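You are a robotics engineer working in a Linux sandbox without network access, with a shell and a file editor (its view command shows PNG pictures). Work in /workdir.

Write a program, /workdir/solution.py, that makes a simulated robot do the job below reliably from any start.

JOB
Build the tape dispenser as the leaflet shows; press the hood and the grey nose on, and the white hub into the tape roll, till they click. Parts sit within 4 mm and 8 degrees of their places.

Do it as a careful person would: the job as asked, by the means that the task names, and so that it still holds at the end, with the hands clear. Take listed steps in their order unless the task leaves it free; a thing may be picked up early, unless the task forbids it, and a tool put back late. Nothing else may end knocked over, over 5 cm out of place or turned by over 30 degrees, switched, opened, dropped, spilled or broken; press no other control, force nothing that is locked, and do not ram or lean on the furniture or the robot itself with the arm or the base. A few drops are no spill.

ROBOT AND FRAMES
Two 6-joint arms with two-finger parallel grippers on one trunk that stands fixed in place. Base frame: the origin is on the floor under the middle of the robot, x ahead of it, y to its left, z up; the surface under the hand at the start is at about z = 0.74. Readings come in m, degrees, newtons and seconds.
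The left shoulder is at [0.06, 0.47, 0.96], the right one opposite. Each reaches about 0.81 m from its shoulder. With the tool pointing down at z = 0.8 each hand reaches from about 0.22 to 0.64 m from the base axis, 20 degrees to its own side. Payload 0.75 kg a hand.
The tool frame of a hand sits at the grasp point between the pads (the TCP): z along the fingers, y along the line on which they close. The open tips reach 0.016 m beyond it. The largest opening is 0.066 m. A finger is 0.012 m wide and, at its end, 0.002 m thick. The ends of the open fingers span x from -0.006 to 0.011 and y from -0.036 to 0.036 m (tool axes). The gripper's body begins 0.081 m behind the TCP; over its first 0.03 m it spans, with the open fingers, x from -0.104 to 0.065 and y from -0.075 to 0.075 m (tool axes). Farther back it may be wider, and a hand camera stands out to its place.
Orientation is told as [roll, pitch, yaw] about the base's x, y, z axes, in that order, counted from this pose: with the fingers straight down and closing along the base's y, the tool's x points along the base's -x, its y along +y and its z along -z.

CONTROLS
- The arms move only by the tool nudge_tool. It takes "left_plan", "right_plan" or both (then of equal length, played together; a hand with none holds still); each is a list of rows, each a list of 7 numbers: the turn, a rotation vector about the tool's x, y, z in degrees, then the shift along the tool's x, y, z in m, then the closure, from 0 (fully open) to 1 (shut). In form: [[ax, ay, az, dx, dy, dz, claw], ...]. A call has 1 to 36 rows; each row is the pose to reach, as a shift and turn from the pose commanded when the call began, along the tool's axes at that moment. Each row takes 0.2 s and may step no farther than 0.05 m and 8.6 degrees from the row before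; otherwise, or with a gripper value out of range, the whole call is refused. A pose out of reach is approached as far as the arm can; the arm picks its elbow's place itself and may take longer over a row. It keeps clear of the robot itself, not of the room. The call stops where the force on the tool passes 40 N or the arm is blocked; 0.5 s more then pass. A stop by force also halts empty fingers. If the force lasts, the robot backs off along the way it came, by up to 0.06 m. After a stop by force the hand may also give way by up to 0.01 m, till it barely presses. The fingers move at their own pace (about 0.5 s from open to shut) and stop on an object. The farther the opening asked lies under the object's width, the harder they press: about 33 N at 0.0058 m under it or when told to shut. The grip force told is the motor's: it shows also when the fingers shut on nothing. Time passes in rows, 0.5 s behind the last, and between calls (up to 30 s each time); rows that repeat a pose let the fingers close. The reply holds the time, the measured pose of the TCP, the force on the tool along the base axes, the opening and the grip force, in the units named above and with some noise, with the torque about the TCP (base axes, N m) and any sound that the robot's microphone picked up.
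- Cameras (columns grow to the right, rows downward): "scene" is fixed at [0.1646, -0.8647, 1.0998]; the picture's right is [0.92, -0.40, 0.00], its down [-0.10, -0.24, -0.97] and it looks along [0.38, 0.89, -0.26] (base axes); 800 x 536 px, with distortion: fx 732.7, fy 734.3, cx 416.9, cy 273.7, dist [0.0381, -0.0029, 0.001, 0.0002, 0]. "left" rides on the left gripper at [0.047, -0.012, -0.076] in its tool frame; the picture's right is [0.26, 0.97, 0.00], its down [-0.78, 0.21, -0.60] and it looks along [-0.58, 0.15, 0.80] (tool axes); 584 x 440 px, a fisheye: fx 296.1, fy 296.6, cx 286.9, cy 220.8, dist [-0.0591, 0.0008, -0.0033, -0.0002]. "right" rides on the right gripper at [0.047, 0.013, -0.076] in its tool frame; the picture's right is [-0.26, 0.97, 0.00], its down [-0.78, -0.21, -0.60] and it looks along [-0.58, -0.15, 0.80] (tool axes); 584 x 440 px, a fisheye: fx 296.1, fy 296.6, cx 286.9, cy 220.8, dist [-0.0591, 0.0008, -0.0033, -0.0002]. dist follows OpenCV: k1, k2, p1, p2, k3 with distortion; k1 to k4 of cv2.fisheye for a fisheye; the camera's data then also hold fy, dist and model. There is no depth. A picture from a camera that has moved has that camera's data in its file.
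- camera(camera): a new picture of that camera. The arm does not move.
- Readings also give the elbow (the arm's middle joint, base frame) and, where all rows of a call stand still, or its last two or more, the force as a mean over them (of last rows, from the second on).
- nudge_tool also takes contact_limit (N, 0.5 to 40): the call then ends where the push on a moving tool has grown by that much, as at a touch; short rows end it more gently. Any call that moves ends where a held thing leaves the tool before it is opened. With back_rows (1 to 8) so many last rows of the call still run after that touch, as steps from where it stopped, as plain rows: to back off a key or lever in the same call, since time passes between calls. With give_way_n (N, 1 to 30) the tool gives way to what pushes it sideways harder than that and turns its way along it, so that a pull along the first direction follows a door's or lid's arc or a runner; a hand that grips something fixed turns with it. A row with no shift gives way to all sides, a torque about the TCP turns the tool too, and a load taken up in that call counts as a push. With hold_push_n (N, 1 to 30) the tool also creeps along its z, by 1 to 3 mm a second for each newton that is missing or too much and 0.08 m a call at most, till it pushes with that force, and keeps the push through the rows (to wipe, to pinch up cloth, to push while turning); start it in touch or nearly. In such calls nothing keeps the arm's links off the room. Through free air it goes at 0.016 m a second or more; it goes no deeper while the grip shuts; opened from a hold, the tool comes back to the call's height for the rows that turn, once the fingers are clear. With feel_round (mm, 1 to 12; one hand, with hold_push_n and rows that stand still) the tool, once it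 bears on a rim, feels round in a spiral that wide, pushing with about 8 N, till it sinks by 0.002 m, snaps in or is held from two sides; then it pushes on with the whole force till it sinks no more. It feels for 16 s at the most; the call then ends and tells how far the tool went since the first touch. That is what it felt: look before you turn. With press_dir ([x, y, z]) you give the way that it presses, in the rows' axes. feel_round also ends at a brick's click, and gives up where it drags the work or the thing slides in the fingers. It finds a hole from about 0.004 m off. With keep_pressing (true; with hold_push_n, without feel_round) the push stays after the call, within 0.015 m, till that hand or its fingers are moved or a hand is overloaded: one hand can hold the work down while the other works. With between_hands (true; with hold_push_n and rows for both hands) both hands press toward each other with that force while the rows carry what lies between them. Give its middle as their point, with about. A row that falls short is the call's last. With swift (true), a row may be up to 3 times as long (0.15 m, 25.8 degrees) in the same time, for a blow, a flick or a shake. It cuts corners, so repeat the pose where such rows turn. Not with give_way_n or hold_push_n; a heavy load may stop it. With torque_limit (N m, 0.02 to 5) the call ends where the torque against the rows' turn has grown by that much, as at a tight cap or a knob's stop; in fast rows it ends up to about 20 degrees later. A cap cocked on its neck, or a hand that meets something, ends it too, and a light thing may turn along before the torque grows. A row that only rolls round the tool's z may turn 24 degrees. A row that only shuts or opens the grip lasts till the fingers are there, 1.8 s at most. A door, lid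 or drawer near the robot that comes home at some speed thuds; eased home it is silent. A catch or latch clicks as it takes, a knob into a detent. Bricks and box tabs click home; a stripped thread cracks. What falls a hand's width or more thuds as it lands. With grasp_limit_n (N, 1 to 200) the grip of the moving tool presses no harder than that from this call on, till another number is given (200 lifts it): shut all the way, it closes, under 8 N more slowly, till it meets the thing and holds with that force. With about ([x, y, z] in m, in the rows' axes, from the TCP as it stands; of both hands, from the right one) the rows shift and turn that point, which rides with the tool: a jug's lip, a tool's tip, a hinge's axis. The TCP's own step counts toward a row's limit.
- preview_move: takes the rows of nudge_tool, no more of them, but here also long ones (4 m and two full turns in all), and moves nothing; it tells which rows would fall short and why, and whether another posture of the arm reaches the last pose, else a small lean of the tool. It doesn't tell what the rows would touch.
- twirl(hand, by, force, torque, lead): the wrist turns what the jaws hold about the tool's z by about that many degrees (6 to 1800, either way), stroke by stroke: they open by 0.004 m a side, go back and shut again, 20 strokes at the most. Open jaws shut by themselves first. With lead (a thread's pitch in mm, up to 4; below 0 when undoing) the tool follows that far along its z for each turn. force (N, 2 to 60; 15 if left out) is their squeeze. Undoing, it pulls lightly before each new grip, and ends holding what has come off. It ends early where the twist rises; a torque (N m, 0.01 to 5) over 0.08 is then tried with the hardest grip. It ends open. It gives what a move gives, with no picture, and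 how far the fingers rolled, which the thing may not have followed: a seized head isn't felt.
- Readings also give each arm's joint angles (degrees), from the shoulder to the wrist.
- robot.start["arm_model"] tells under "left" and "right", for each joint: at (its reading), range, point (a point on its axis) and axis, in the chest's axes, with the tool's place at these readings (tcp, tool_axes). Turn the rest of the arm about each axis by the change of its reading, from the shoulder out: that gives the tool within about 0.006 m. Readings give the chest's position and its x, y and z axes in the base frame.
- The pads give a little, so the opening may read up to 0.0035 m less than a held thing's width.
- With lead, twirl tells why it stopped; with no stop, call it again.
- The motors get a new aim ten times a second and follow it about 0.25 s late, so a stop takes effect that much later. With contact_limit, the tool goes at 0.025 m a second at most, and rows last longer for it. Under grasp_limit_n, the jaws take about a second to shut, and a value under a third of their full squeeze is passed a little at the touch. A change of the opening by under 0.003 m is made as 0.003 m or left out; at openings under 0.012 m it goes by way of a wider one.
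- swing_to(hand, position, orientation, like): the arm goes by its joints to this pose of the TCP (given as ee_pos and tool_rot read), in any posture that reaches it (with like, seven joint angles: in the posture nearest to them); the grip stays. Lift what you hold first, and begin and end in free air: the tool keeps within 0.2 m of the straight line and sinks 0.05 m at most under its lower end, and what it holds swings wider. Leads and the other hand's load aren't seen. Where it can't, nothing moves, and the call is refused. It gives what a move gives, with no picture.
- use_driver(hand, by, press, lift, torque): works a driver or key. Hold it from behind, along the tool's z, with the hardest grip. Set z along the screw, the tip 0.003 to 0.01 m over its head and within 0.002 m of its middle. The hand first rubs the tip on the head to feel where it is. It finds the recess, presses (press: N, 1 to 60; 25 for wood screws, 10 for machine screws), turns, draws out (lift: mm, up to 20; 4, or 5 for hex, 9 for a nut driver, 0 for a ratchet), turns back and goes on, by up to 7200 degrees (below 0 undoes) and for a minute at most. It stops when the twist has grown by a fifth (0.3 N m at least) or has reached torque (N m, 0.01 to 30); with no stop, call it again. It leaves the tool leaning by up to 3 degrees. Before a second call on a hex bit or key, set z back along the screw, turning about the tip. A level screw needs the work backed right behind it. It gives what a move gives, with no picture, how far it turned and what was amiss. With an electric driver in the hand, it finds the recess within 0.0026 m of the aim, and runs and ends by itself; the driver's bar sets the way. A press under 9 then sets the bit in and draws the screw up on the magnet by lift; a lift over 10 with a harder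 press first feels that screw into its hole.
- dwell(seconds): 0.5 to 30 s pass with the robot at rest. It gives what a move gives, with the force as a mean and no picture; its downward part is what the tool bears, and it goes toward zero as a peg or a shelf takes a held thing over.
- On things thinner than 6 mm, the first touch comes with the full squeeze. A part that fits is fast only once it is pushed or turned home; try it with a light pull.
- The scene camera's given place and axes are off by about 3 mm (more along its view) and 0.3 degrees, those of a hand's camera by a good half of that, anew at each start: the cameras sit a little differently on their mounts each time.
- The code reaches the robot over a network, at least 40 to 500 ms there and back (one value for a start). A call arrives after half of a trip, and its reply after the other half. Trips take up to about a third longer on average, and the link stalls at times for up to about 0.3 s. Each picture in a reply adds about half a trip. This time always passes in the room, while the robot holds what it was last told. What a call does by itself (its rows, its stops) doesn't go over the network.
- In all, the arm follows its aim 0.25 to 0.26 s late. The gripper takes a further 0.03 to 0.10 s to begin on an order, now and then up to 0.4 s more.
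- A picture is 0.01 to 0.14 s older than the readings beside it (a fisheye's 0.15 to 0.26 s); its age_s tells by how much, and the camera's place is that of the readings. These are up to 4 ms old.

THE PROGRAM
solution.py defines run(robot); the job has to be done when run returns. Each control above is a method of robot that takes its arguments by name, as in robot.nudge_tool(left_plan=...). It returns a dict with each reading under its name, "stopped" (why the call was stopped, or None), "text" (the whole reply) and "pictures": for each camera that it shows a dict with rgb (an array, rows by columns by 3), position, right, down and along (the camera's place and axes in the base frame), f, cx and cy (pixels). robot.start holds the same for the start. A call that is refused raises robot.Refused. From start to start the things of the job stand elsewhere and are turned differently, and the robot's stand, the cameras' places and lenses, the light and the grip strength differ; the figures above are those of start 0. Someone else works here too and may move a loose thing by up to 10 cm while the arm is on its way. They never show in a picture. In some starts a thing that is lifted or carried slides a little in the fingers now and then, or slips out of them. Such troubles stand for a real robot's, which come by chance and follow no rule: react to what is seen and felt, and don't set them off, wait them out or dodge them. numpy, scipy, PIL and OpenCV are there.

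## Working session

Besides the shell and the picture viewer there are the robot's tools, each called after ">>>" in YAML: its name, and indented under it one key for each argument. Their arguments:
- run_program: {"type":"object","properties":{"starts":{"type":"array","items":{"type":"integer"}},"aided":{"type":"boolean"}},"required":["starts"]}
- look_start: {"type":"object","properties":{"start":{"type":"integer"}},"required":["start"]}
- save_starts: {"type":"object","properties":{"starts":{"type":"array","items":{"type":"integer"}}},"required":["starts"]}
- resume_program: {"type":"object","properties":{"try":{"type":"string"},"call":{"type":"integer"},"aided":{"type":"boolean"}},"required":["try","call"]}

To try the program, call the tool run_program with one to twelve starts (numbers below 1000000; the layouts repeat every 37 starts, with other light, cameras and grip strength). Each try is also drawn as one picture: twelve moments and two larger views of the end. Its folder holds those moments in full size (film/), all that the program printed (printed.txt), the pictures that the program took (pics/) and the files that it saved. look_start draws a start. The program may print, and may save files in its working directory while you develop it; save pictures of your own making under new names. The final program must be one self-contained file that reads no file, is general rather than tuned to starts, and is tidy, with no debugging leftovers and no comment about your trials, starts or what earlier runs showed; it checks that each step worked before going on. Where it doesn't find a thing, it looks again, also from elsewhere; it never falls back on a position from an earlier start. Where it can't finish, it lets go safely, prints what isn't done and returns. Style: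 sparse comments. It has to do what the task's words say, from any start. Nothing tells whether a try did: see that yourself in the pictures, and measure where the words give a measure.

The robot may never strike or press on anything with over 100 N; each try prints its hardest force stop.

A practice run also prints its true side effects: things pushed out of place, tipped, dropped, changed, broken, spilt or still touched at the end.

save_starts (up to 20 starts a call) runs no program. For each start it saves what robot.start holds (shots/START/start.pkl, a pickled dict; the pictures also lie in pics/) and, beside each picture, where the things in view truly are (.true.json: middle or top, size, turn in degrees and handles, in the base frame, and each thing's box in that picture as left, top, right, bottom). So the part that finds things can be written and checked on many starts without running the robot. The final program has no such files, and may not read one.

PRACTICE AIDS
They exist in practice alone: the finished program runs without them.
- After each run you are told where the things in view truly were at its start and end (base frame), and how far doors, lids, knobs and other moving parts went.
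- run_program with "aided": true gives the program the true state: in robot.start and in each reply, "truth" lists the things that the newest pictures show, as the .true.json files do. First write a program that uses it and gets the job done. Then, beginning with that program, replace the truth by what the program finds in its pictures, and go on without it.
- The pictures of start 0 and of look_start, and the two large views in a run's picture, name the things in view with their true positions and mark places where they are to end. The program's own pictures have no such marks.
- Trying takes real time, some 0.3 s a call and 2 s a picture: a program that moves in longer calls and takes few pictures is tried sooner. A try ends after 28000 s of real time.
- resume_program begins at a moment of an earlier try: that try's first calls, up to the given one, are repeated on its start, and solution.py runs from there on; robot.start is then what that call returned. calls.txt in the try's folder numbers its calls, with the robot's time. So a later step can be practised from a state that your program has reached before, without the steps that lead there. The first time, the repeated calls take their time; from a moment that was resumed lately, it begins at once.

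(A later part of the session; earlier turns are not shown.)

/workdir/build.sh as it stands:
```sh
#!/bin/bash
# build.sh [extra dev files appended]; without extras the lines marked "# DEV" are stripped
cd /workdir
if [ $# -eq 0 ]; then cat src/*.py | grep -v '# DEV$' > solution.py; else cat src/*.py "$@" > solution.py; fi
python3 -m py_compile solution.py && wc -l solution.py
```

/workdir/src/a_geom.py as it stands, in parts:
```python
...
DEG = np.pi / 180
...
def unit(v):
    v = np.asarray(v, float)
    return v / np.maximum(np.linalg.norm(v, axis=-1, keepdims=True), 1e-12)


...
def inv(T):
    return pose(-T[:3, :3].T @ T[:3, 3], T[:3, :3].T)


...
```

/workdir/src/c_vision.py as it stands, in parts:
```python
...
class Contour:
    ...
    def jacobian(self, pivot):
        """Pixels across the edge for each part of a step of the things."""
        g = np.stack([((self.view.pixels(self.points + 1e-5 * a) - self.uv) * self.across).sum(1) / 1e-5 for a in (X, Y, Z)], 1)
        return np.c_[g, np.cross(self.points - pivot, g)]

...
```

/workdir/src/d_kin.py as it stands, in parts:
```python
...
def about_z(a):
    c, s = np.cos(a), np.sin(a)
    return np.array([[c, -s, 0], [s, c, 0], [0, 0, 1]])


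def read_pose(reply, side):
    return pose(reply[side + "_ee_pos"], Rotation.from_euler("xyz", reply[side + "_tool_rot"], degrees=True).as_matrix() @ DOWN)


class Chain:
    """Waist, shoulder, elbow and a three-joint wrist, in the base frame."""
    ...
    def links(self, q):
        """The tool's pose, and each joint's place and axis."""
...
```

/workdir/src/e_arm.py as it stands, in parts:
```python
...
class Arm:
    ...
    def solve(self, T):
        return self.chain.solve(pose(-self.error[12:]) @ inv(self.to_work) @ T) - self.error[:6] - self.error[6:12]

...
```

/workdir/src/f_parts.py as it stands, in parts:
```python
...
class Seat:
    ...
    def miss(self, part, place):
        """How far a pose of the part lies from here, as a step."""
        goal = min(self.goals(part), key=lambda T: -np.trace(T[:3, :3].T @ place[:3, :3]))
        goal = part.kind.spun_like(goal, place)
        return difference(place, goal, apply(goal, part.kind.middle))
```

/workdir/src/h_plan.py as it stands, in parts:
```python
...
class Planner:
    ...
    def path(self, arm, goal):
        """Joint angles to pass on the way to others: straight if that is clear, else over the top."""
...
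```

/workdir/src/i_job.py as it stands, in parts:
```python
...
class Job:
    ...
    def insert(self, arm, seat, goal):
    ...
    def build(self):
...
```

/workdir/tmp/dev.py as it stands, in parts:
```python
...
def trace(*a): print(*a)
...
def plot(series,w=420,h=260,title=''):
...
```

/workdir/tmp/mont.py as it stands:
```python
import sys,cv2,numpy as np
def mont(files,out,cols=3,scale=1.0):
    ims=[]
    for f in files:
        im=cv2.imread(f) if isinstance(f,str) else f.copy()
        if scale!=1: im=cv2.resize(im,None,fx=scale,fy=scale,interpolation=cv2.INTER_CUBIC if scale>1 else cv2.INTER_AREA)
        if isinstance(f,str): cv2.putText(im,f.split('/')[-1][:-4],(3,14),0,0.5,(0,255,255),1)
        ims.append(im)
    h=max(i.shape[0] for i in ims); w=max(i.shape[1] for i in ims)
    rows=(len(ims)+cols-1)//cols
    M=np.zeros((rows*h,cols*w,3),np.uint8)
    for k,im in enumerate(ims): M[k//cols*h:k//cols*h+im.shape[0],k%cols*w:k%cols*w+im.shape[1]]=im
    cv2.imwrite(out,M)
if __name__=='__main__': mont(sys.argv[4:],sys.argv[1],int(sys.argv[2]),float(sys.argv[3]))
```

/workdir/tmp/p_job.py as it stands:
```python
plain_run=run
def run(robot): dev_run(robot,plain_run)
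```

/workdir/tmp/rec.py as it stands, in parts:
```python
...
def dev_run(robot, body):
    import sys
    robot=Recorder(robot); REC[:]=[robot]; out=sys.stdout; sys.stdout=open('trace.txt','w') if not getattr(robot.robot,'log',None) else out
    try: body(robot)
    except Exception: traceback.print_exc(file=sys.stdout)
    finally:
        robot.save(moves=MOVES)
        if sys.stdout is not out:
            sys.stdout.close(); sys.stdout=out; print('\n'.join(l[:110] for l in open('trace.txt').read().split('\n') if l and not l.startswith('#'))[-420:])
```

>>> run_program:
  starts: [4,10,30]

```text
start 4: the program ran to its end; ended at 500 s after 291 calls; force stops 1, the hardest at 40 N; side effects: none; picture: runs/013_start4/film.png
truly, at the start (base frame, m): side plate middle [0.436, 0.3, 0.792], turned -90.0 degrees; iron weight middle [0.53, 0.199, 0.767], turned 50.0 degrees; side plate middle [0.484, 0.3, 0.792], turned -90.0 degrees; iron weight middle [0.536, -0.015, 0.767], turned 29.0 degrees; guide roller middle [0.33, 0.014, 0.76], turned -90.0 degrees; tape hub middle [0.335, 0.15, 0.778], turned -90.0 degrees; weight hood middle [0.37, -0.102, 0.77], turned -107.0 degrees; grey tape nose middle [0.446, -0.277, 0.748], turned 119.0 degrees; new tape roll middle [0.335, 0.29, 0.779], turned -90.0 degrees; dispenser base middle [0.45, 0.08, 0.76], turned -90.0 degrees; dispenser work board middle [0.41, 0.08, 0.758], turned -90.0 degrees; tape dispenser leaflet middle [0.734, 0.133, 0.873], turned -92.0 degrees
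truly, at the end (base frame, m): side plate middle [0.473, 0.124, 0.796], turned 90.0 degrees; side plate middle [0.435, 0.124, 0.796], turned 90.0 degrees; guide roller middle [0.455, 0.044, 0.805], turned -89.0 degrees; tape hub middle [0.453, 0.124, 0.824], turned -90.0 degrees; weight hood middle [0.454, 0.028, 0.792], turned -90.0 degrees; grey tape nose middle [0.454, 0.01, 0.81], turned -90.0 degrees; new tape roll middle [0.453, 0.124, 0.824], turned -90.0 degrees; black plastic sleeve middle [0.575, -0.417, 0.761], turned -90.0 degrees; blue pack middle [0.58, -0.62, 0.755], turned -90.0 degrees; black plastic sleeve middle [0.625, -0.399, 0.761], turned -90.0 degrees
  0.43]
#244/p76   sunk [-1.2  -0.49  7.5   0.19  0.04  0.  ] [ 1.21 -1.09  6.9 ] 
#245/p76   sunk [-0.67 -0.91  1.64  0.02 -0.08 -0.  ] [ 2.81 -1.19 12.2 ] 
#246/p76   press 8 0.1 [-1.27  0.87 13.36] 
#247/p76   press 14 0.2 [-2.94  1.06 18.56] 
#248/p76   press 20 1.3 [-4.43  3.05 25.15] snap
#251/p77   confirm 0.7 209 [-0.31 -0.   -0.17 -0.47  0.26 -0.  ] loc 0.54
#251/p77  seated [-0.31 -0.   -0.17 -0.47  0.26 -0.  ] True
#251/p77 hub with the roll route 7.9 [('left', 6, 'air', 44), ('right', 17, 'seat', 60)]
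#253/p78   confirm 0.78 388 [-0.22  0.11 -0.02 -0.48 -0.04 -0.  ] loc 0.61
#256/p79   at grasp [-0.05  0.38 -0.34  0.16  0.01 -0.05]
#258/p80   grip 0.84 315  [-0.45 -0.01 -1.4   0.1   1.23  0.27] loc 0.76 gap 0.0044
#260/p81   grip 0.83 316  [-0.06  0.12 -0.16 -0.26  0.11  0.01] loc 0.72 gap 0.0044
#260/p81 hub with the roll route 7.9 [('left', 6, 'air', 45), ('right', 17, 'seat', 60)]
#262/p82   grip 0.78 252  [-0.04 -0.18  0.32 -0.03 -0.05  0.01] loc 0.56 gap 0.0044
#264/p83   passing 0.66 223 [-1.29 -1.25  0.85 -0.9   0.26  0.55] loc 0.64
#266/p84   passing 0.78 329 [ 0.14  0.78  0.21 -0.28 -0.26 -0.27] loc 0.65
#268/p85   passing 0.67 396 [ 0.26  0.56 -0.78 -0.32 -0.05 -0.79] loc 0.68
#272/p86   grip 0.67 385  [ 0.01  0.57 -0.95  0.1   0.13  0.15] loc 0.73 gap 0.0164
#273/p86 hub with the roll route 2.0 [('right', 17, 'seat', 60)]
#277/p87   grip 0.63 431  [ 0.01 -0.02 -0.2  -0.03  0.02  0.02] loc 0.56 gap 0.0164
#279/p88   grip 0.63 429  [-0.02 -0.01 -0.    0.02  0.02  0.03] loc 0.59 gap 0.0164
#279/p88   hover [-1.87 -0.23 15.75  0.   -0.14  0.05] foot [1.77 0.23] servo [-1.28 -1.33 -3.49]
#281/p89   grip 0.63 426  [ 0.02  0.02 -0.03 -0.04  0.02 -0.06] loc 0.59 gap 0.0164
#281/p89   hover [-1.25 -1.58 17.18 -0.    0.19  0.28] foot [1.47 1.61] servo [-0.23 -2.3  -1.79]
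#283/p90   grip 0.65 428  [ 0.   -0.01 -0.07  0.01  0.01  0.04] loc 0.59 gap 0.0164
#283/p90   hover [-1.62 -1.3  12.53 -0.    0.42 -0.1 ] foot [1.97 1.31] servo [-0.9  -1.61 -6.08]
#285/p91   grip 0.64 431  [ 0.14  0.08 -0.24  0.01  0.01 -0.01] loc 0.58 gap 0.0164
#285/p91   hover [ 1.03 -0.05 22.22  0.   -0.34 -0.21] foot [1.35 0.08] servo [ 1.72 -0.54  3.21]
#286/p91   sunk [ 0.94 -1.18 10.7   0.   -0.08 -0.09] [-15.13 -14.17   5.4 ] 
#287/p91   sunk [ 0.77 -0.44  1.22 -0.    0.01 -0.22] [-11.74 -13.56   6.8 ] 
#290/p92   confirm 0.77 364 [-0.12  0.05  0.59 -0.    0.32 -0.01] loc 0.63
#290/p92  seated [-0.5  -0.1   0.59 -0.    0.32  0.05] False
The tape dispenser is built.

start 10: the program ran to its end; ended at 301 s after 152 calls; force stops 0; side effects: none; picture: runs/013_start10/film.png
truly, at the start (base frame, m): side plate middle [0.436, 0.2, 0.792], turned -90.0 degrees; iron weight middle [0.545, -0.088, 0.767], turned 64.0 degrees; side plate middle [0.484, 0.2, 0.792], turned -90.0 degrees; iron weight middle [0.503, -0.158, 0.767], turned 136.0 degrees; guide roller middle [0.33, -0.085, 0.76], turned -90.0 degrees; tape hub middle [0.335, 0.05, 0.778], turned -90.0 degrees; weight hood middle [0.322, -0.161, 0.77], turned 4.0 degrees; grey tape nose middle [0.463, -0.396, 0.748], turned -75.0 degrees; new tape roll middle [0.335, 0.19, 0.779], turned -90.0 degrees; dispenser base middle [0.45, -0.02, 0.76], turned -90.0 degrees; dispenser work board middle [0.41, -0.02, 0.758], turned -90.0 degrees; tape dispenser leaflet middle [0.72, -0.088, 0.873], turned -88.0 degrees
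truly, at the end (base frame, m): side plate middle [0.436, 0.2, 0.792], turned -90.0 degrees; side plate middle [0.484, 0.2, 0.792], turned -90.0 degrees; guide roller middle [0.33, -0.085, 0.76], turned -90.0 degrees; tape hub middle [0.335, 0.05, 0.778], turned -90.0 degrees; weight hood middle [0.451, -0.073, 0.792], turned -90.0 degrees; grey tape nose middle [0.463, -0.396, 0.748], turned -75.0 degrees; new tape roll middle [0.335, 0.19, 0.779], turned -90.0 degrees; dispenser work board middle [0.41, -0.02, 0.758], turned -90.0 degrees; dispenser base middle [0.451, -0.019, 0.76], turned -90.0 degrees; bright steel tab middle [0.575, -0.481, 0.764], turned -90.0 degrees; black plastic sleeve middle [0.575, -0.517, 0.761], turned -90.0 degrees; rusty reject tab middle [0.575, -0.553, 0.764], turned -90.0 degrees; bright steel tab middle [0.575, -0.589, 0.764], turned -90.0 degrees; black plastic sleeve middle [0.625, -0.499, 0.761], turned -90.0 degrees; bright steel tab middle [0.625, -0.535, 0.764], turned -90.0 degrees
ray([-103., -158.,   20.]))]
#81/p28  inspect 2 (0.59, 836, array([ 0.07, -0.04,  0.42,  0.38,  0.14, -0.56]))
#81/p28 hood route 0.7 [('right', 48, 'seat', 10)]
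#85/p29   confirm 0.74 398 [ 0.12 -0.   -0.24 -0.04 -0.07  0.11] loc 0.74
#88/p30   at grasp [ 0.46 -1.06 -0.36  0.36 -0.2  -0.62]
#90/p31   grip 0.64 508  [-0.19 -0.03 -0.88 -0.36  0.01  0.29] loc 0.75 gap 0.0464
#92/p32   grip 0.65 506  [ 0.   -0.01  0.04  0.01  0.02 -0.01] loc 0.75 gap 0.0464
#92/p32 hood route 0.6 [('right', 48, 'seat', 10)]
#96/p33   grip 0.63 507  [-0.09 -0.03 -0.03  0.11 -0.08 -0.04] loc 0.66 gap 0.0464
#98/p34   grip 0.62 503  [ 0.01  0.02 -0.03  0.03 -0.02 -0.01] loc 0.66 gap 0.0464
#98/p34   hover [-1.41 -0.97 21.6  -0.02  0.14  0.09] foot [1.52 1.02] servo [-0.34 -0.79 -0.93]
#100/p35   grip 0.62 503  [-0.01 -0.02  0.01  0.01 -0.01  0.01] loc 0.66 gap 0.0464
#100/p35   hover [-2.47  0.08 21.52 -0.04  0.26  0.06] foot [2.6  0.09] servo [-1.73 -0.23 -0.97]
#102/p36   grip 0.62 505  [-0.06 -0.03  0.06  0.04 -0.06 -0.03] loc 0.66 gap 0.0464
#102/p36   hover [ 1.43 -1.24 22.11 -0.15  0.16  0.13] foot [1.44 1.35] servo [ 2.33 -0.84 -0.41]
#103/p36   sunk [ 0.63 -0.29 12.89 -0.14 -0.01 -0.05] [5.3  3.69 5.5 ] 
#104/p36   sunk [0.26 0.38 1.58 0.15 0.12 0.19] [3.7 2.9 8.3] 
#105/p36   press 8 0.5 [ 5.81  3.84 12.76] 
#106/p36   press 14 0.7 [ 3.5   2.38 15.84] snap
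#109/p37   confirm 0.72 446 [-0.02  0.1  -0.04  0.15  0.38  0.1 ] loc 0.55
#109/p37  seated [-0.02 -0.25 -0.04  0.15  0.38  0.08] True
#113/p38  inspect 1 (0.43, 119, array([ 7.85,  5.22, -7.81, 64.42, 78.44, 58.92]))
#123/p42 nose candidates [(0.44, 77, array([-254.,   77.,    1.])), (0.49, 57, array([-255.,  112.,    3.])), (0.33, 71, array([-260., -104.,    4.]))]
#129/p43  inspect 1 (0.27, 197, array([  2.02,  -0.04,   2.4 ,   3.89, 162.21,   4.69]))
#133/p44  inspect 1 (0.48, 102, array([ 4.37,  5.73, -4.81,  0.2 ,  4.39, 88.61]))
#133/p44 nose route 4.7 [('left', 25, 'board', 10), ('right', 25, 'seat', 10)]
#135/p45   confirm 0.44 115 [ 0.02 -0.05  0.02 -0.11  0.03  0.32] loc 0.59
the nose is not where it was; trying again
#139/p46  inspect 1 (0.4, 113, array([ -1.3 ,   4.3 ,   4.07,  -8.23,  -5.28, -88.46]))
#149/p50 nose candidates [(0.57, 59, array([-251.,   96.,   -0.])), (0.33, 76, array([-257., -104.,    4.])), (0.31, 56, array([-259., -137.,   -2.]))]
#152/p51  inspect 1 (0.46, 140, array([ -3.13,  -0.52,   5.48, -78.84,   8.23,  13.25]))
#152/p51 nose route inf []
Not finished: the nose is out of reach.

start 30: the program ran to its end; ended at 671 s after 384 calls; force stops 1, the hardest at 40 N; side effects: none; picture: runs/013_start30/film.png
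truly, at the start (base frame, m): side plate middle [0.436, 0.2, 0.792], turned -90.0 degrees; iron weight middle [0.544, 0.113, 0.767], turned -24.0 degrees; side plate middle [0.484, 0.2, 0.792], turned -90.0 degrees; iron weight middle [0.481, -0.354, 0.764], turned -157.0 degrees; guide roller middle [0.33, -0.085, 0.76], turned -90.0 degrees; tape hub middle [0.335, 0.05, 0.778], turned -90.0 degrees; weight hood middle [0.375, -0.3, 0.77], turned 165.0 degrees; grey tape nose middle [0.39, -0.052, 0.757], turned 78.0 degrees; new tape roll middle [0.335, 0.19, 0.779], turned -90.0 degrees; dispenser base middle [0.45, -0.02, 0.76], turned -90.0 degrees; dispenser work board middle [0.41, -0.02, 0.758], turned -90.0 degrees; tape dispenser leaflet middle [0.684, 0.015, 0.873], turned -89.0 degrees
truly, at the end (base frame, m): side plate middle [0.434, 0.026, 0.796], turned -90.0 degrees; side plate middle [0.472, 0.026, 0.796], turned -90.0 degrees; guide roller middle [0.452, -0.055, 0.805], turned -90.0 degrees; tape hub middle [0.452, 0.027, 0.824], turned -91.0 degrees; weight hood middle [0.453, -0.07, 0.792], turned -90.0 degrees; grey tape nose middle [0.453, -0.088, 0.81], turned -90.0 degrees; new tape roll middle [0.452, 0.027, 0.824], turned -91.0 degrees; bright steel tab middle [0.575, -0.481, 0.764], turned -90.0 degrees; black plastic sleeve middle [0.575, -0.517, 0.761], turned -90.0 degrees; rusty reject tab middle [0.575, -0.553, 0.764], turned -90.0 degrees; bright steel tab middle [0.575, -0.589, 0.764], turned -90.0 degrees; black plastic sleeve middle [0.625, -0.499, 0.761], turned -90.0 degrees; bright steel tab middle [0.625, -0.535, 0.764], turned -90.0 degrees; black plastic sleeve middle [0.625, -0.571, 0.761], turned -90.0 degrees
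5.1 ] 
#334/p110   sunk [ 0.02 -0.03  1.35  0.04  0.01 -0.  ] [ 5.88 -4.13 11.7 ] 
#335/p110   press 8 0.1 [ 3.87 -1.63 12.79] 
#336/p110   press 14 0.1 [ 1.29  0.71 17.91] 
#337/p110   press 20 1.3 [-0.52  2.05 22.78] snap
#340/p111   confirm 0.73 225 [-0.16 -0.13 -0.36 -0.62 -0.11  0.  ] loc 0.61
#340/p111  seated [-0.16 -0.13 -0.36 -0.62 -0.11  0.  ] True
#340/p111 hub with the roll route 6.2 [('left', 6, 'air', 44), ('right', 17, 'seat', 30)]
#342/p112   confirm 0.78 390 [-0.2  -0.03 -0.09 -0.58 -0.08 -0.  ] loc 0.63
#345/p113   at grasp [-0.34 -2.1   0.07  0.18 -0.08  0.06]
#349/p114   at grasp [-1.4  -1.01  0.06 -0.15 -0.04 -0.11]
#351/p115   grip 0.8 328  [ 0.09 -0.06 -0.74  0.1   0.58 -0.13] loc 0.72 gap 0.0045
#353/p116   grip 0.79 329  [-0.06  0.12  0.03 -0.49 -0.07 -0.01] loc 0.69 gap 0.0045
#353/p116 hub with the roll route 6.2 [('left', 6, 'air', 45), ('right', 17, 'seat', 30)]
#355/p117   grip 0.65 264  [-0.03 -0.12  0.18  0.08  0.11  0.01] loc 0.59 gap 0.0045
#357/p118   passing 0.72 313 [ 1.31 -0.52  1.11  0.06  0.15  0.16] loc 0.61
#359/p119   passing 0.76 347 [-0.22 -0.18  0.32  0.09  0.25  0.14] loc 0.6
#361/p120   passing 0.65 377 [ 0.8  -0.14 -0.7  -0.39 -0.61 -0.41] loc 0.6
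#365/p121   grip 0.71 371  [-0.84  0.55 -1.2   1.48 -0.08 -0.59] loc 0.62 gap 0.0163
#366/p121 hub with the roll route 0.3 [('right', 17, 'seat', 30)]
#370/p122   grip 0.68 427  [-0.08 -0.07  0.18 -0.25  0.   -0.01] loc 0.55 gap 0.0163
#372/p123   grip 0.67 427  [ 0.02  0.03 -0.1  -0.03  0.03  0.04] loc 0.57 gap 0.0163
#372/p123   hover [-0.95  4.19 21.96  0.   -0.62  1.06] foot [0.71 4.32] servo [-1.85  4.56  3.43]
#374/p124   grip 0.65 430  [-0.   -0.01  0.04 -0.04  0.02  0.03] loc 0.56 gap 0.0163
#374/p124   hover [-3.77  4.5  19.59  0.    0.13  0.81] foot [4.07 4.6 ] servo [-3.66  4.56  1.54]
#376/p125   grip 0.68 430  [-0.04 -0.01 -0.01 -0.03  0.02  0.01] loc 0.56 gap 0.0163
#376/p125   hover [-1.46  1.98 19.25 -0.   -0.19  0.59] foot [1.45 2.06] servo [-1.74  2.23  1.  ]
#378/p126   grip 0.68 431  [-0.02 -0.    0.05 -0.03  0.02 -0.02] loc 0.55 gap 0.0163
#378/p126   hover [-0.98  1.44 18.5   0.    0.08  0.27] foot [1.11 1.47] servo [-1.18  1.63  0.39]
#379/p126   sunk [-1.52  1.66  9.6   0.    0.03  0.24] [2.21 1.99 4.1 ] 
#380/p126   sunk [-1.42  1.54  0.93  0.    0.13  0.2 ] [2.71 2.49 6.7 ] 
#383/p127   confirm 0.84 297 [-0.26  0.28  0.34  0.    0.38 -0.91] loc 0.53
#383/p127  seated [-1.55  0.57  0.34  0.    0.38 -0.6 ] False
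The tape dispenser is built.
```

```bash
cd /workdir && sed -i "s/if not getattr(robot.robot,'log',None) else out/if type(robot.robot).__name__!='Replay' else out/" tmp/rec.py && git init -q 2>/dev/null; printf 'runs\nshots\nstart0\n*.png\n*.pkl\n__pycache__\n' > .gitignore; git add -A >/dev/null 2>&1; git -c user.name=me -c user.email=me@x commit -qm "full job v1" ; grep -v "  grip \|  hover\|at grasp\|confirm" runs/013_start30/printed.txt | cut -c1-170 | head -90; python3 -c "
import cv2
im=cv2.imread('runs/013_start4/film.png'); cv2.imwrite('tmp/o.png',im[600:])"
```

```text
#11/p4 hood candidates [(0.66, 257, array([ -75., -281.,   21.])), (0.07, 499, array([-49., -30.,  18.])), (0.06, 390, array([114., 147.,   9.]))]
#11/p4 weight candidates [(0.82, 204, array([ 94., 133.,  19.])), (0.26, 201, array([-57., -32.,  23.])), (0.35, 63, array([  29., -327.,    3.]))]
#11/p4 weight candidates [(0.26, 201, array([-57., -32.,  23.])), (0.35, 63, array([  29., -327.,    3.])), (0.32, 78, array([-251.,   64.,   17.]))]
#11/p4 nose candidates [(0.54, 222, array([-60., -32.,   8.])), (0.41, 79, array([  25., -325.,   -0.])), (0.39, 61, array([  50., -336.,    2.]))]
#11/p4 weight route 4.9 [('left', 40, 'board', 20), ('right', 40, 'seat', 0)]
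#22/p8 weight route 3.5 [('left', 40, 'board', 20), ('right', 40, 'seat', 0)]
#32/p10 weight route 0.4 [('right', 40, 'seat', 0)]
#46/p15 weight route 0.6 [('right', 40, 'seat', 0)]
#56/p18   sunk [-0.56  1.12  9.66  0.22 -0.18 -0.13] [2.91 2.49 3.6 ] 
#57/p18   sunk [ 0.18  0.04  0.87  0.22  0.01 -0.14] [-6.42 -4.87  5.3 ] 
#60/p19  seated [ 0.46 -1.09 -0.26  0.31 -0.34  0.4 ] False
#63/p20  inspect 1 (0.28, 97, array([ -7.1 ,   3.79,  -1.97,  -3.63, -14.74,   2.3 ]))
#73/p24 weight candidates [(0.46, 39, array([-251.,   78.,    6.])), (0.22, 78, array([-257., -119.,   15.])), (0.26, 74, array([-255., -163.,   14.]))]
#76/p25  inspect 0 None
#86/p29 weight candidates [(0.76, 74, array([  33., -336.,   11.])), (0.16, 154, array([-94.,  37.,  20.])), (0.19, 104, array([-251.,   71.,   10.]))]
#90/p31  inspect 2 (0.7, 297, array([-1.77,  1.25,  3.3 ,  1.73,  0.83,  1.56]))
#90/p31 weight route 0.5 [('right', 40, 'seat', 10)]
#99/p35 weight route 0.5 [('right', 40, 'seat', 10)]
#108/p38   sunk [-0.28  0.25  9.2  -0.08 -0.01 -0.03] [3.81 2.98 3.7 ] 
#109/p38   sunk [-0.18 -0.38  0.1  -0.06 -0.01  0.26] [-3.91 -2.78  5.4 ] 
#112/p39  seated [ 0.48 -0.47 -0.2   0.56 -0.28  0.31] False
#117/p41  inspect 2 (0.58, 846, array([ 0.02,  0.05,  0.02, -0.06, -0.01,  0.28]))
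#117/p41 hood route 1.2 [('right', 48, 'seat', 0)]
#133/p46 hood route 1.0 [('right', 48, 'seat', 1)]
#141/p48   sunk [-0.1   0.6  13.76  0.13  0.11 -0.13] [0.7 0.1 4.8] 
#142/p48   sunk [-0.11  0.63  1.92  0.24 -0.1  -0.06] [6.13 6.47 9.2 ] 
#143/p48   press 8 0.3 [ 4.15  3.82 12.14] 
#144/p48   press 14 0.3 [-2.11 -2.58 16.51] 
#145/p48   press 20 0.9 [-7.86 -8.76 22.25] snap
#148/p49  seated [ 0.   -0.34  0.37 -0.15  0.15 -0.25] True
#155/p51  inspect 2 (0.43, 372, array([  -0.32,   -4.02,    7.6 ,   -6.6 , -120.02, -133.69]))
#167/p55 nose candidates [(0.55, 209, array([-60., -32.,   8.])), (0.45, 93, array([-256.,   61.,   -6.])), (0.42, 85, array([-254.,  107.,    2.]))]
#173/p57  inspect 2 (0.48, 299, array([ 0.15, -0.12, -0.8 ,  0.51, -0.45, -0.09]))
#173/p57 nose route 8.4 [('right', 25, 'board', 0), ('right', 25, 'seat', 50)]
#189/p62 nose route 6.4 [('right', 25, 'board', 3), ('right', 25, 'seat', 50)]
#196/p64 nose route 3.7 [('right', 25, 'seat', 50)]
#207/p68 nose route 2.0 [('right', 25, 'seat', 56)]
#219/p72   sunk [ 0.46  0.42  6.48  0.06 -0.03  0.24] [ 0.88 -3.4   6.2 ] 
#220/p72   sunk [ 0.48  0.56  1.01  0.11 -0.05  0.22] [-3.53 -6.38  9.  ] 
#221/p72   press 8 0.3 [-4.54 -9.16 12.94] 
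#222/p72   press 14 0.4 [ -9.78 -12.62  17.82] 
#223/p72   press 20 0.6 [-14.75 -16.18  22.94] 
#224/p72   press 25 0.5 [-18.05 -18.47  26.  ] snap
#227/p73  seated [ 0.23 -0.12  0.11  2.2   0.   -0.14] True
#227/p73 roller route 2.9 [('right', 14, 'seat', 0)]
#237/p77 roller route 1.3 [('right', 14, 'seat', 3)]
#246/p80   sunk [-1.63  2.64  4.57 -0.   -0.11  0.37] [3.82 4.28 4.8 ] 
#247/p80   sunk [-1.7   1.27 -0.05 -0.   -0.02  0.27] [3.12 4.69 7.3 ] 
#250/p81  seated [-1.14 -0.22  0.29 -0.   -0.44  0.18] False
#250/p81 side plate route 0.2 [('left', 6, 'seat', 20)]
#261/p85 side plate route 0.1 [('left', 6, 'seat', 20)]
#272/p90   sunk [-0.36 -0.17 10.48 -0.13  0.11 -0.09] [ 3.49 -3.12  4.8 ] 
#273/p90   sunk [-0.21 -0.05  0.69  0.1   0.08  0.08] [-0.6  0.   5.2] 
#276/p91  seated [-0.33  0.46 -0.54  0.19  0.2  -0.34] False
#276/p91 side plate route 0.4 [('left', 6, 'seat', 30)]
#291/p96 side plate route 0.2 [('left', 6, 'seat', 30)]
#304/p101   sunk [ 0.4  -0.38  9.43 -0.12  0.14 -0.13] [ 4.38 -4.72  4.4 ] 
#305/p101   sunk [-0.11 -0.31 -0.11 -0.19  0.14  0.38] [ 5.89 -2.93  4.7 ] 
#308/p102  seated [-0.    0.55 -0.2   0.27 -0.18  0.24] False
#308/p102 hub route 0.2 [('left', 6, 'seat', 0)]
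#324/p107 hub route 0.2 [('left', 6, 'seat', 1)]
#333/p110   sunk [-0.62  0.66  7.37  0.23  0.13  0.  ] [ 3.69 -3.22  5.1 ] 
#334/p110   sunk [ 0.02 -0.03  1.35  0.04  0.01 -0.  ] [ 5.88 -4.13 11.7 ] 
#335/p110   press 8 0.1 [ 3.87 -1.63 12.79] 
#336/p110   press 14 0.1 [ 1.29  0.71 17.91] 
#337/p110   press 20 1.3 [-0.52  2.05 22.78] snap
#340/p111  seated [-0.16 -0.13 -0.36 -0.62 -0.11  0.  ] True
#340/p111 hub with the roll route 6.2 [('left', 6, 'air', 44), ('right', 17, 'seat', 30)]
#353/p116 hub with the roll route 6.2 [('left', 6, 'air', 45), ('right', 17, 'seat', 30)]
#357/p118   passing 0.72 313 [ 1.31 -0.52  1.11  0.06  0.15  0.16] loc 0.61
#359/p119   passing 0.76 347 [-0.22 -0.18  0.32  0.09  0.25  0.14] loc 0.6
#361/p120   passing 0.65 377 [ 0.8  -0.14 -0.7  -0.39 -0.61 -0.41] loc 0.6
#366/p121 hub with the roll route 0.3 [('right', 17, 'seat', 30)]
#379/p126   sunk [-1.52  1.66  9.6   0.    0.03  0.24] [2.21 1.99 4.1 ] 
#380/p126   sunk [-1.42  1.54  0.93  0.    0.13  0.2 ] [2.71 2.49 6.7 ] 
#383/p127  seated [-1.55  0.57  0.34  0.    0.38 -0.6 ] False
The tape dispenser is built.bash: git: command not found
```

View /workdir/tmp/o.png

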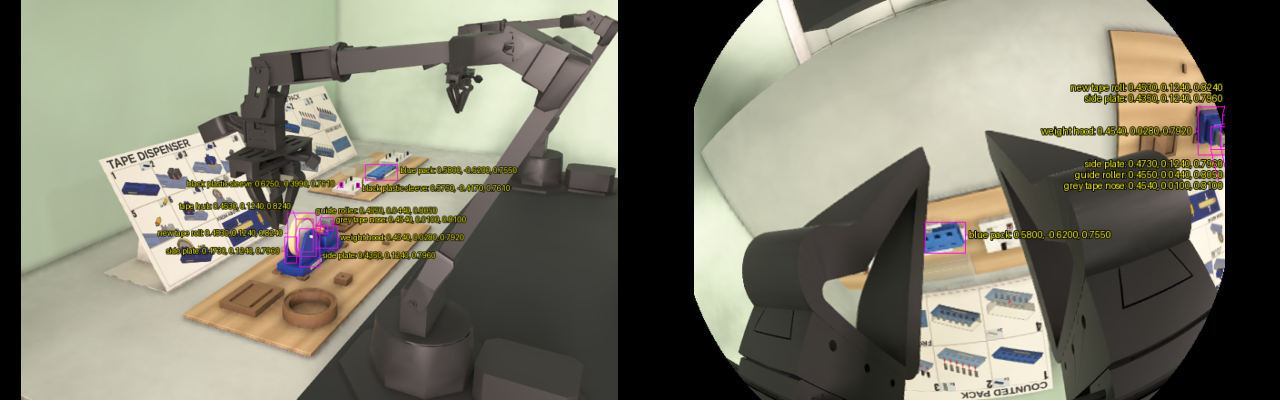

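```bash
cd /workdir && rm -f .gitignore; mkdir -p versions && cp -r src versions/v1
cd tmp && cat > mv.py <<'EOF'
from dev import *
def load(pats):
    out=[]
    for d in sorted(sum([glob.glob(f'../runs/{p}') for p in pats],[])):
        if not os.path.exists(d+'/log.pkl'): continue
        D=pickle.load(open(d+'/log.pkl','rb')); st=D['start']; ch={s:Chain(st['arm_model'][s],st['chest position']) for s in('left','right')}
        reps={s:[(ch[s].solve(read_pose(r,s)),r,n) for n,(nm,k,r) in enumerate(D['log']) if s+'_plan' in k] for s in ch}
        for m in D['moves']:
            q,r,n=min(reps[m['side']],key=lambda t:np.abs(t[0]-m['q']).max()); J=ch[m['side']].jacobian(q)
            m.update(run_name=d[8:],n=n,chain=ch[m['side']],tau=J.T@np.r_[r[m['side']+'_contact_force'],r[m['side']+'_ft_torque']],J=J); out.append(m)
    return out
if __name__=='__main__':
    M=load(sys.argv[1:]); ims=[]
    first={}
    for m in M:
        k=(m['run_name'],m['side'])
        if m['adrift']: first[k]=False
        m['known']=first.get(k,True)
    for j in range(6):
        S=[]
        for name in sorted({m['run_name'] for m in M}):
            A=[m for m in M if m['known'] and m['run_name']==name and not m['held']]
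            S.append((np.array([(m['aim']-m['q'])[j] for m in A])/DEG,np.array([m['tau'][j] for m in A])))
        ims.append(plot(S,title=f'j{j}')); x=np.concatenate([s[0] for s in S]); y=np.concatenate([s[1] for s in S]); print(j,np.polyfit(x,y,1),np.std(y-np.polyval(np.polyfit(x,y,1),x)))
    cv2.imwrite('o.png',np.vstack([np.hstack(ims[:3]),np.hstack(ims[3:])]))
EOF
python3 mv.py '013*'
```

```text
0 [-0.33  0.01] 0.6853625402545822
1 [-1.09 -0.85] 1.6369561320239496
2 [-6.71 -1.88] 2.1782416863702654
3 [-0.51  0.  ] 0.30272615470877706
4 [-2.65  0.25] 2.25969187531506
5 [-0.03  0.  ] 0.05330388985785527
```

View /workdir/tmp/o.png

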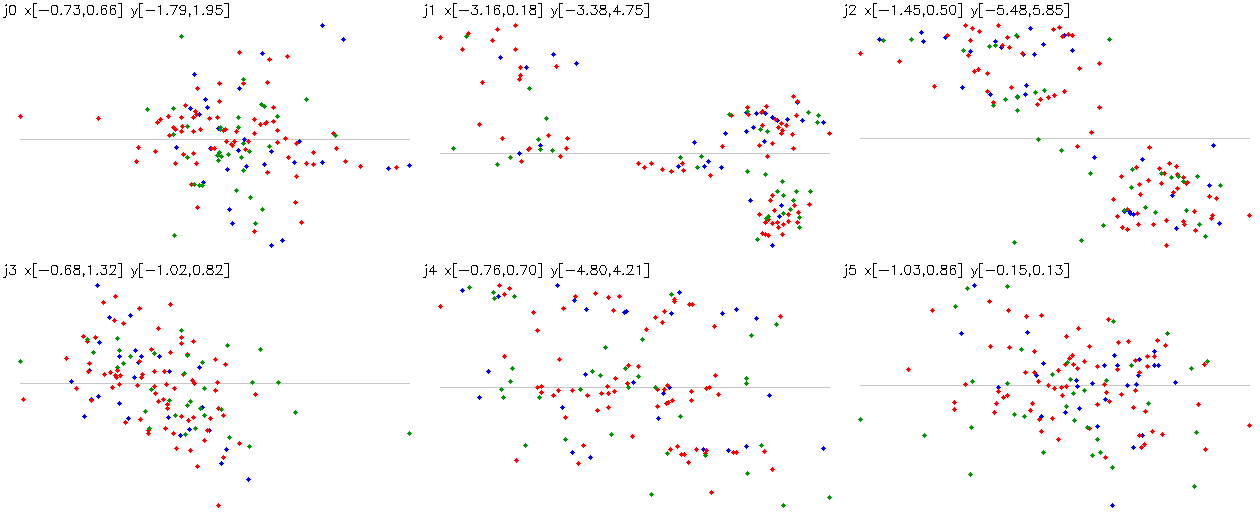

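```bash
cd /workdir/tmp && cat > mv2.py <<'EOF'
from mv import *
M=load(sys.argv[1:]); seg={}; LOAD={'weight':2.65,'hood':0.3,'hub with the roll':1,'hub':0.7}
for m in M:
    k=(m['run_name'],m['side']); seg[k]=seg.get(k,0)+bool(m['adrift']); m['seg']=k+(seg[k],)
    tool,places,axes=m['chain'].links(m['q']); m['lev']=(np.cross(tool[:3,3]-places,-Z)*axes).sum(1)
    e,w=np.hypot(*(places[2:4]-places[0]).T[:2]); m['e'],m['w']=e*np.sign((places[2]-places[0])@about_z(m['q'][0])[:,0]),w
ims=[]
for j in range(6):
    A=[m for m in M if m['free'] and not m['adrift'] and m['run'][j]>0.3*DEG]; segs=sorted({m['seg'] for m in A})
    def feat(m):
        f=np.array([1,m['e'],m['w'],m['lev'][j],m['lev'][j]*(m['held']=='weight'),m['speed']>0.03,np.exp(-m['run'][j]/DEG)])
        if j in(0,5): f[1:4]=0
        if j in(3,4): f[1:3]=0
        if j==2: f[1]=0; f[2]=m['w']-m['e']
        return np.r_[f*(m['way'][j]==0),f*(m['way'][j]==1),[m['seg']==s and s[2]>0 for s in segs]]
    F=np.array([feat(m) for m in A],float); y=np.array([(m['aim']-m['q'])[j] for m in A])/DEG
    c=np.linalg.solve(F.T@F+1e-3*np.eye(F.shape[1]),F.T@y); r=y-F@c; miss=np.array([(m['goal']-m['q'])[j] for m in A])/DEG
    slow=np.array([m['speed']<0.03 for m in A])
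    print(j,len(A),c[:7],c[7:14],'res %.2f slow %.2f | miss now %.2f slow %.2f'%(r.std(),r[slow].std(),miss.std(),miss[slow].std()))
    ims.append(plot([(np.log10([m['run'][j]/DEG for m in A])[s],miss[s]) for s in (slow&(F[:,0]>0),slow&(F[:,0]==0),~slow)],title=f'j{j} miss vs log run'))
cv2.imwrite('o.png',np.vstack([np.hstack(ims[:3]),np.hstack(ims[3:])]))
EOF
python3 mv2.py '013*'; python3 - <<'EOF'
import sys; sys.path.insert(0,'/workdir/tmp'); import os; os.chdir('/workdir/tmp')
from mv import *
for name,lo,hi in(('013_start4',274,287),('013_start30',367,380)):
  for m in load([name]):
    if lo<=m['n']<=hi: print(m['n'],m['adrift']*1,m['free']*1,'q',(m['q']/DEG).round(0),'way',m['way'],'run',(m['run']/DEG).round(1),'miss',(m['goal']-m['q'])/DEG)
EOF
```

```text
0 186 [-0.21  0.    0.    0.    0.    0.08  0.04] [0.08 0.   0.   0.   0.   0.11 0.14] res 0.17 slow 0.12 | miss now 0.21 slow 0.15
1 359 [-0.71 -4.17 -1.46  1.   -1.37 -0.71  0.17] [ 0.39 -5.96  1.84 -0.2  -0.47 -0.18 -0.67] res 0.25 slow 0.21 | miss now 0.33 slow 0.18
2 285 [ 0.1   0.   -4.3   0.26 -0.35  0.18  0.21] [ 0.78  0.    0.36 -1.88 -0.09 -0.3  -0.36] res 0.56 slow 0.46 | miss now 0.62 slow 0.38
3 270 [-0.19  0.    0.    2.18 -6.21  0.01  0.17] [ 0.11  0.    0.    1.4  -3.8   0.14  0.13] res 0.41 slow 0.40 | miss now 0.43 slow 0.32
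4 297 [-0.34  0.    0.   -0.6  -4.54  0.14  0.12] [ 0.15  0.    0.   -1.2  -3.23  0.15 -0.21] res 0.45 slow 0.39 | miss now 0.51 slow 0.29
5 281 [-0.1   0.    0.    0.    0.   -0.12  0.03] [ 0.22  0.    0.    0.    0.    0.04 -0.07] res 0.46 slow 0.50 | miss now 0.47 slow 0.40
274 0 1 q [44.  3. 84. 67. 44. 84.] way [0 1 0 1 0 0] run [ 28.7  19.5  15.5 111.3   1.5  61.6] miss [ 0.05  0.34 -0.58 -0.63  0.38  1.23]
275 0 1 q [44. 54. 58. 68. 44. 84.] way [0 1 0 0 1 1] run [ 0.  51.3 25.8  0.6  0.4  1.2] miss [ 0.2  -0.05 -0.55 -0.97  0.16  1.95]
277 0 1 q [44. 56. 59. 70. 44. 82.] way [1 1 1 1 0 0] run [0.4 1.8 0.5 1.7 0.8 2.2] miss [ 0.01  0.1  -0.96 -1.02  0.32  1.53]
279 0 1 q [44. 56. 58. 69. 45. 83.] way [0 1 1 1 0 0] run [0.1 1.5 0.4 1.6 0.7 2.1] miss [ 0.22  0.05 -0.42 -0.23 -0.35  0.4 ]
281 0 1 q [44. 56. 58. 68. 44. 83.] way [1 1 1 1 0 0] run [0.1 1.6 0.4 1.7 0.8 2.3] miss [-0.01 -0.27 -0.31  0.37  0.16 -0.29]
283 0 1 q [44. 56. 58. 69. 44. 83.] way [0 1 1 1 0 0] run [0.1 1.6 0.5 1.7 0.8 2.3] miss [ 0.13  0.27 -0.07 -0.24  0.08  0.34]
285 0 0 q [44. 57. 58. 70. 44. 82.] way [0 1 0 1 0 0] run [0.  1.4 0.5 0.5 0.  0.7] miss [ 0.12  0.25 -0.25  0.    0.02  0.09]
286 0 0 q [44. 58. 58. 71. 44. 80.] way [1 1 0 1 0 0] run [0.1 1.4 0.4 1.  0.3 1.3] miss [ 0.06  0.27 -0.26 -0.18  0.14  0.05]
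367 0 1 q [ 44.  19.  74.  26.  53. 119.] way [0 1 0 1 1 0] run [30.7 11.  15.4 70.6 11.2 33.8] miss [ 0.23 -1.19  0.57 -1.23 -1.31  2.13]
368 0 1 q [ 45.  42.  62.  26.  53. 121.] way [1 1 0 0 0 1] run [ 0.2 21.2  9.5  1.2  1.3  2.1] miss [-0.57 -1.13  1.82 -1.48 -1.45  0.03]
370 0 1 q [ 45.  43.  64.  25.  50. 120.] way [0 1 1 1 0 0] run [0.3 1.  3.2 0.7 3.5 1.4] miss [-0.48 -0.3   1.28  0.53 -0.82  0.14]
372 0 1 q [ 45.  43.  64.  26.  50. 120.] way [0 1 1 1 0 0] run [0.4 1.  1.3 0.7 1.9 1.1] miss [-0.47 -0.28  0.79 -0.11 -0.63  0.09]
374 0 1 q [ 45.  42.  65.  26.  50. 119.] way [0 1 1 1 0 0] run [0.4 0.9 1.2 0.7 1.9 1.1] miss [-0.19 -0.04  0.18 -0.27 -0.1   0.6 ]
376 0 1 q [ 45.  42.  65.  26.  50. 120.] way [0 1 1 1 0 0] run [0.2 0.9 1.1 0.7 1.8 1. ] miss [-0.13 -0.16  0.35 -0.12 -0.3   0.02]
378 0 0 q [ 45.  43.  66.  26.  49. 119.] way [0 1 1 1 0 0] run [0.1 0.4 1.  0.4 1.4 0.6] miss [-0.17 -0.08  0.14 -0.07 -0.08  0.05]
379 0 0 q [ 44.  44.  66.  27.  48. 118.] way [0 1 1 1 0 0] run [0.2 0.7 0.7 0.4 1.3 0.7] miss [-0.1   0.04  0.13 -0.25 -0.2   0.11]
```

View /workdir/tmp/o.png

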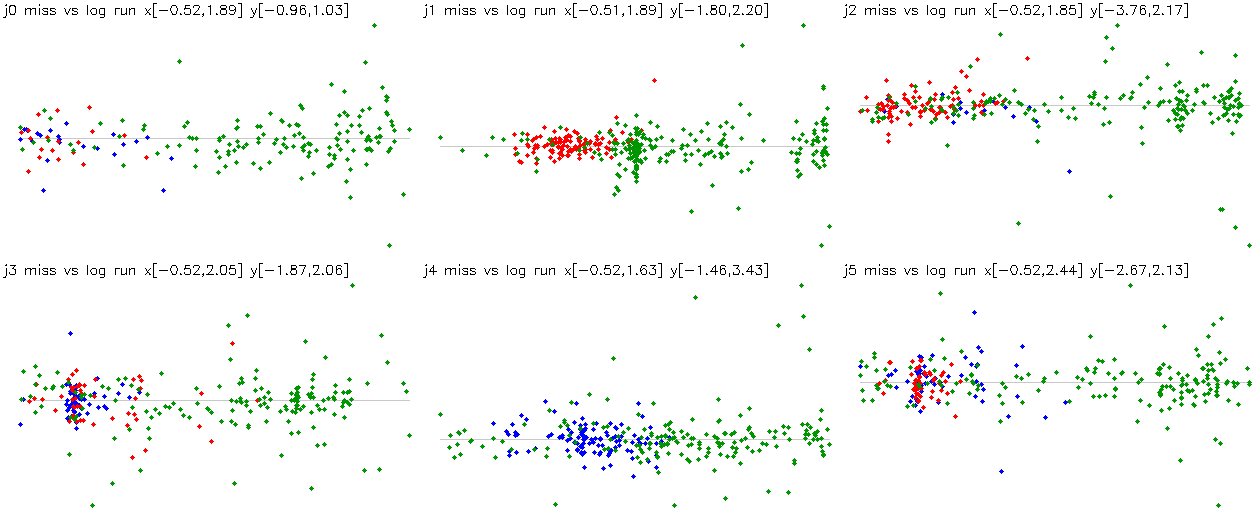

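```bash
cd /workdir/tmp && cat > st.py <<'EOF'
from dev import *
K=np.array([45,265,227,78,37,10.])
for d in sorted(glob.glob('../runs/01[23]*')):
    D=pickle.load(open(d+'/log.pkl','rb')); st=D['start']; last=None
    for n,(nm,k,r) in enumerate(D['log']):
        if 'hold_push_n' not in k or 'feel_round' in k: last=None; continue
        s='left' if 'left_plan' in k else 'right'; ch=Chain(st['arm_model'][s],st['chest position']); T=read_pose(r,s); q=ch.solve(T); F=np.r_[r[s+'_contact_force'],r[s+'_ft_torque']]
        if last is not None and k['hold_push_n']>10 and not r['stopped']:
            J=ch.jacobian(q); Ji=np.linalg.inv(J); Kc=Ji.T@np.diag(K)@Ji; Cp=(J@np.diag(1/K)@J.T)[:3,:3]; out=unit((T[:3,3]-ch.shoulder)*(1,1,0)); dF=F-last[0]; f=Kc[:3,2]; g=np.linalg.inv(Cp)[:,2]
            print(d[-9:],n,(q/DEG).round(0)[1:5],'dF rad %.1f z %.1f'%(dF[:3]@out,dF[2]),'dT',dF[3:],'model rigid %.1f pin %.1f  kz %.1f %.1f'%(f@out/f[2],g@out/g[2],f[2]/1e3,g[2]/1e3),'dq',(q-last[1])/DEG)
        last=(F,q)
EOF
python3 st.py
```

```text
3_start10 105 [47. 69.  5. 57.] dF rad -4.9 z 2.8 dT [-0.09  0.44  0.01] model rigid -0.8 pin -0.6  kz 1.0 0.9 dq [-0.   -0.01  0.21  0.05 -0.62 -0.03]
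3_start30 143 [50. 62. -1. 65.] dF rad -10.5 z 5.6 dT [0.01 0.02 0.02] model rigid -0.4 pin -0.5  kz 0.9 0.9 dq [-0.01 -0.01  0.09 -0.07 -0.3   0.03]
3_start30 144 [50. 62. -1. 65.] dF rad -6.4 z 5.7 dT [ 0.25 -0.19  0.07] model rigid -0.4 pin -0.5  kz 0.9 0.9 dq [-0.04  0.13 -0.08  0.08  0.02 -0.07]
3_start30 221 [38. 97. 71. 41.] dF rad -7.9 z 3.6 dT [-0.11 -0.27 -0.33] model rigid -0.5 pin -0.8  kz 2.0 1.0 dq [-0.07  0.12  0.1   0.75 -0.03 -0.86]
3_start30 222 [38. 97. 72. 41.] dF rad -9.0 z 7.3 dT [0.06 0.07 0.04] model rigid -0.5 pin -0.8  kz 2.0 1.0 dq [-0.06  0.34 -0.17  0.95  0.13 -1.1 ]
3_start30 335 [ 23. 109.   3.  46.] dF rad -3.4 z 3.6 dT [ 0.07 -0.01 -0.01] model rigid -0.4 pin -0.3  kz 1.7 1.7 dq [-0.01  0.01  0.    0.09 -0.1   0.03]
3_start30 336 [ 23. 110.   3.  45.] dF rad -3.0 z 6.0 dT [0.07 0.12 0.  ] model rigid -0.4 pin -0.4  kz 1.7 1.7 dq [-0.    0.13  0.11 -0.01 -0.66 -0.02]
13_start4 87 [54. 66. 46. 44.] dF rad -10.4 z 5.8 dT [-0.04 -0.05 -0.1 ] model rigid -1.4 pin -0.9  kz 1.3 0.8 dq [-0.07  0.12 -0.15  0.44  0.09 -0.43]
13_start4 137 [49. 78. 75. 44.] dF rad -2.0 z 4.3 dT [0.   0.02 0.03] model rigid -1.0 pin -0.9  kz 1.6 0.7 dq [ 0.02  0.21 -0.13  0.71  0.05 -0.81]
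13_start4 138 [50. 78. 76. 44.] dF rad -10.1 z 7.6 dT [-0.14  0.02 -0.02] model rigid -1.0 pin -0.9  kz 1.6 0.7 dq [-0.07  0.51 -0.47  0.87  0.19 -0.68]
13_start4 246 [ 14. 125.   1.  41.] dF rad 0.5 z 3.8 dT [ 0.18  0.1  -0.09] model rigid -0.4 pin -0.3  kz 2.4 2.4 dq [ 0.23  0.01  0.03 -0.46 -0.14  0.67]
13_start4 247 [ 14. 125.   1.  41.] dF rad -2.7 z 5.2 dT [-0.27 -0.26 -0.01] model rigid -0.4 pin -0.3  kz 2.4 2.4 dq [ 0.02  0.2   0.04  0.   -0.24  0.02]
```

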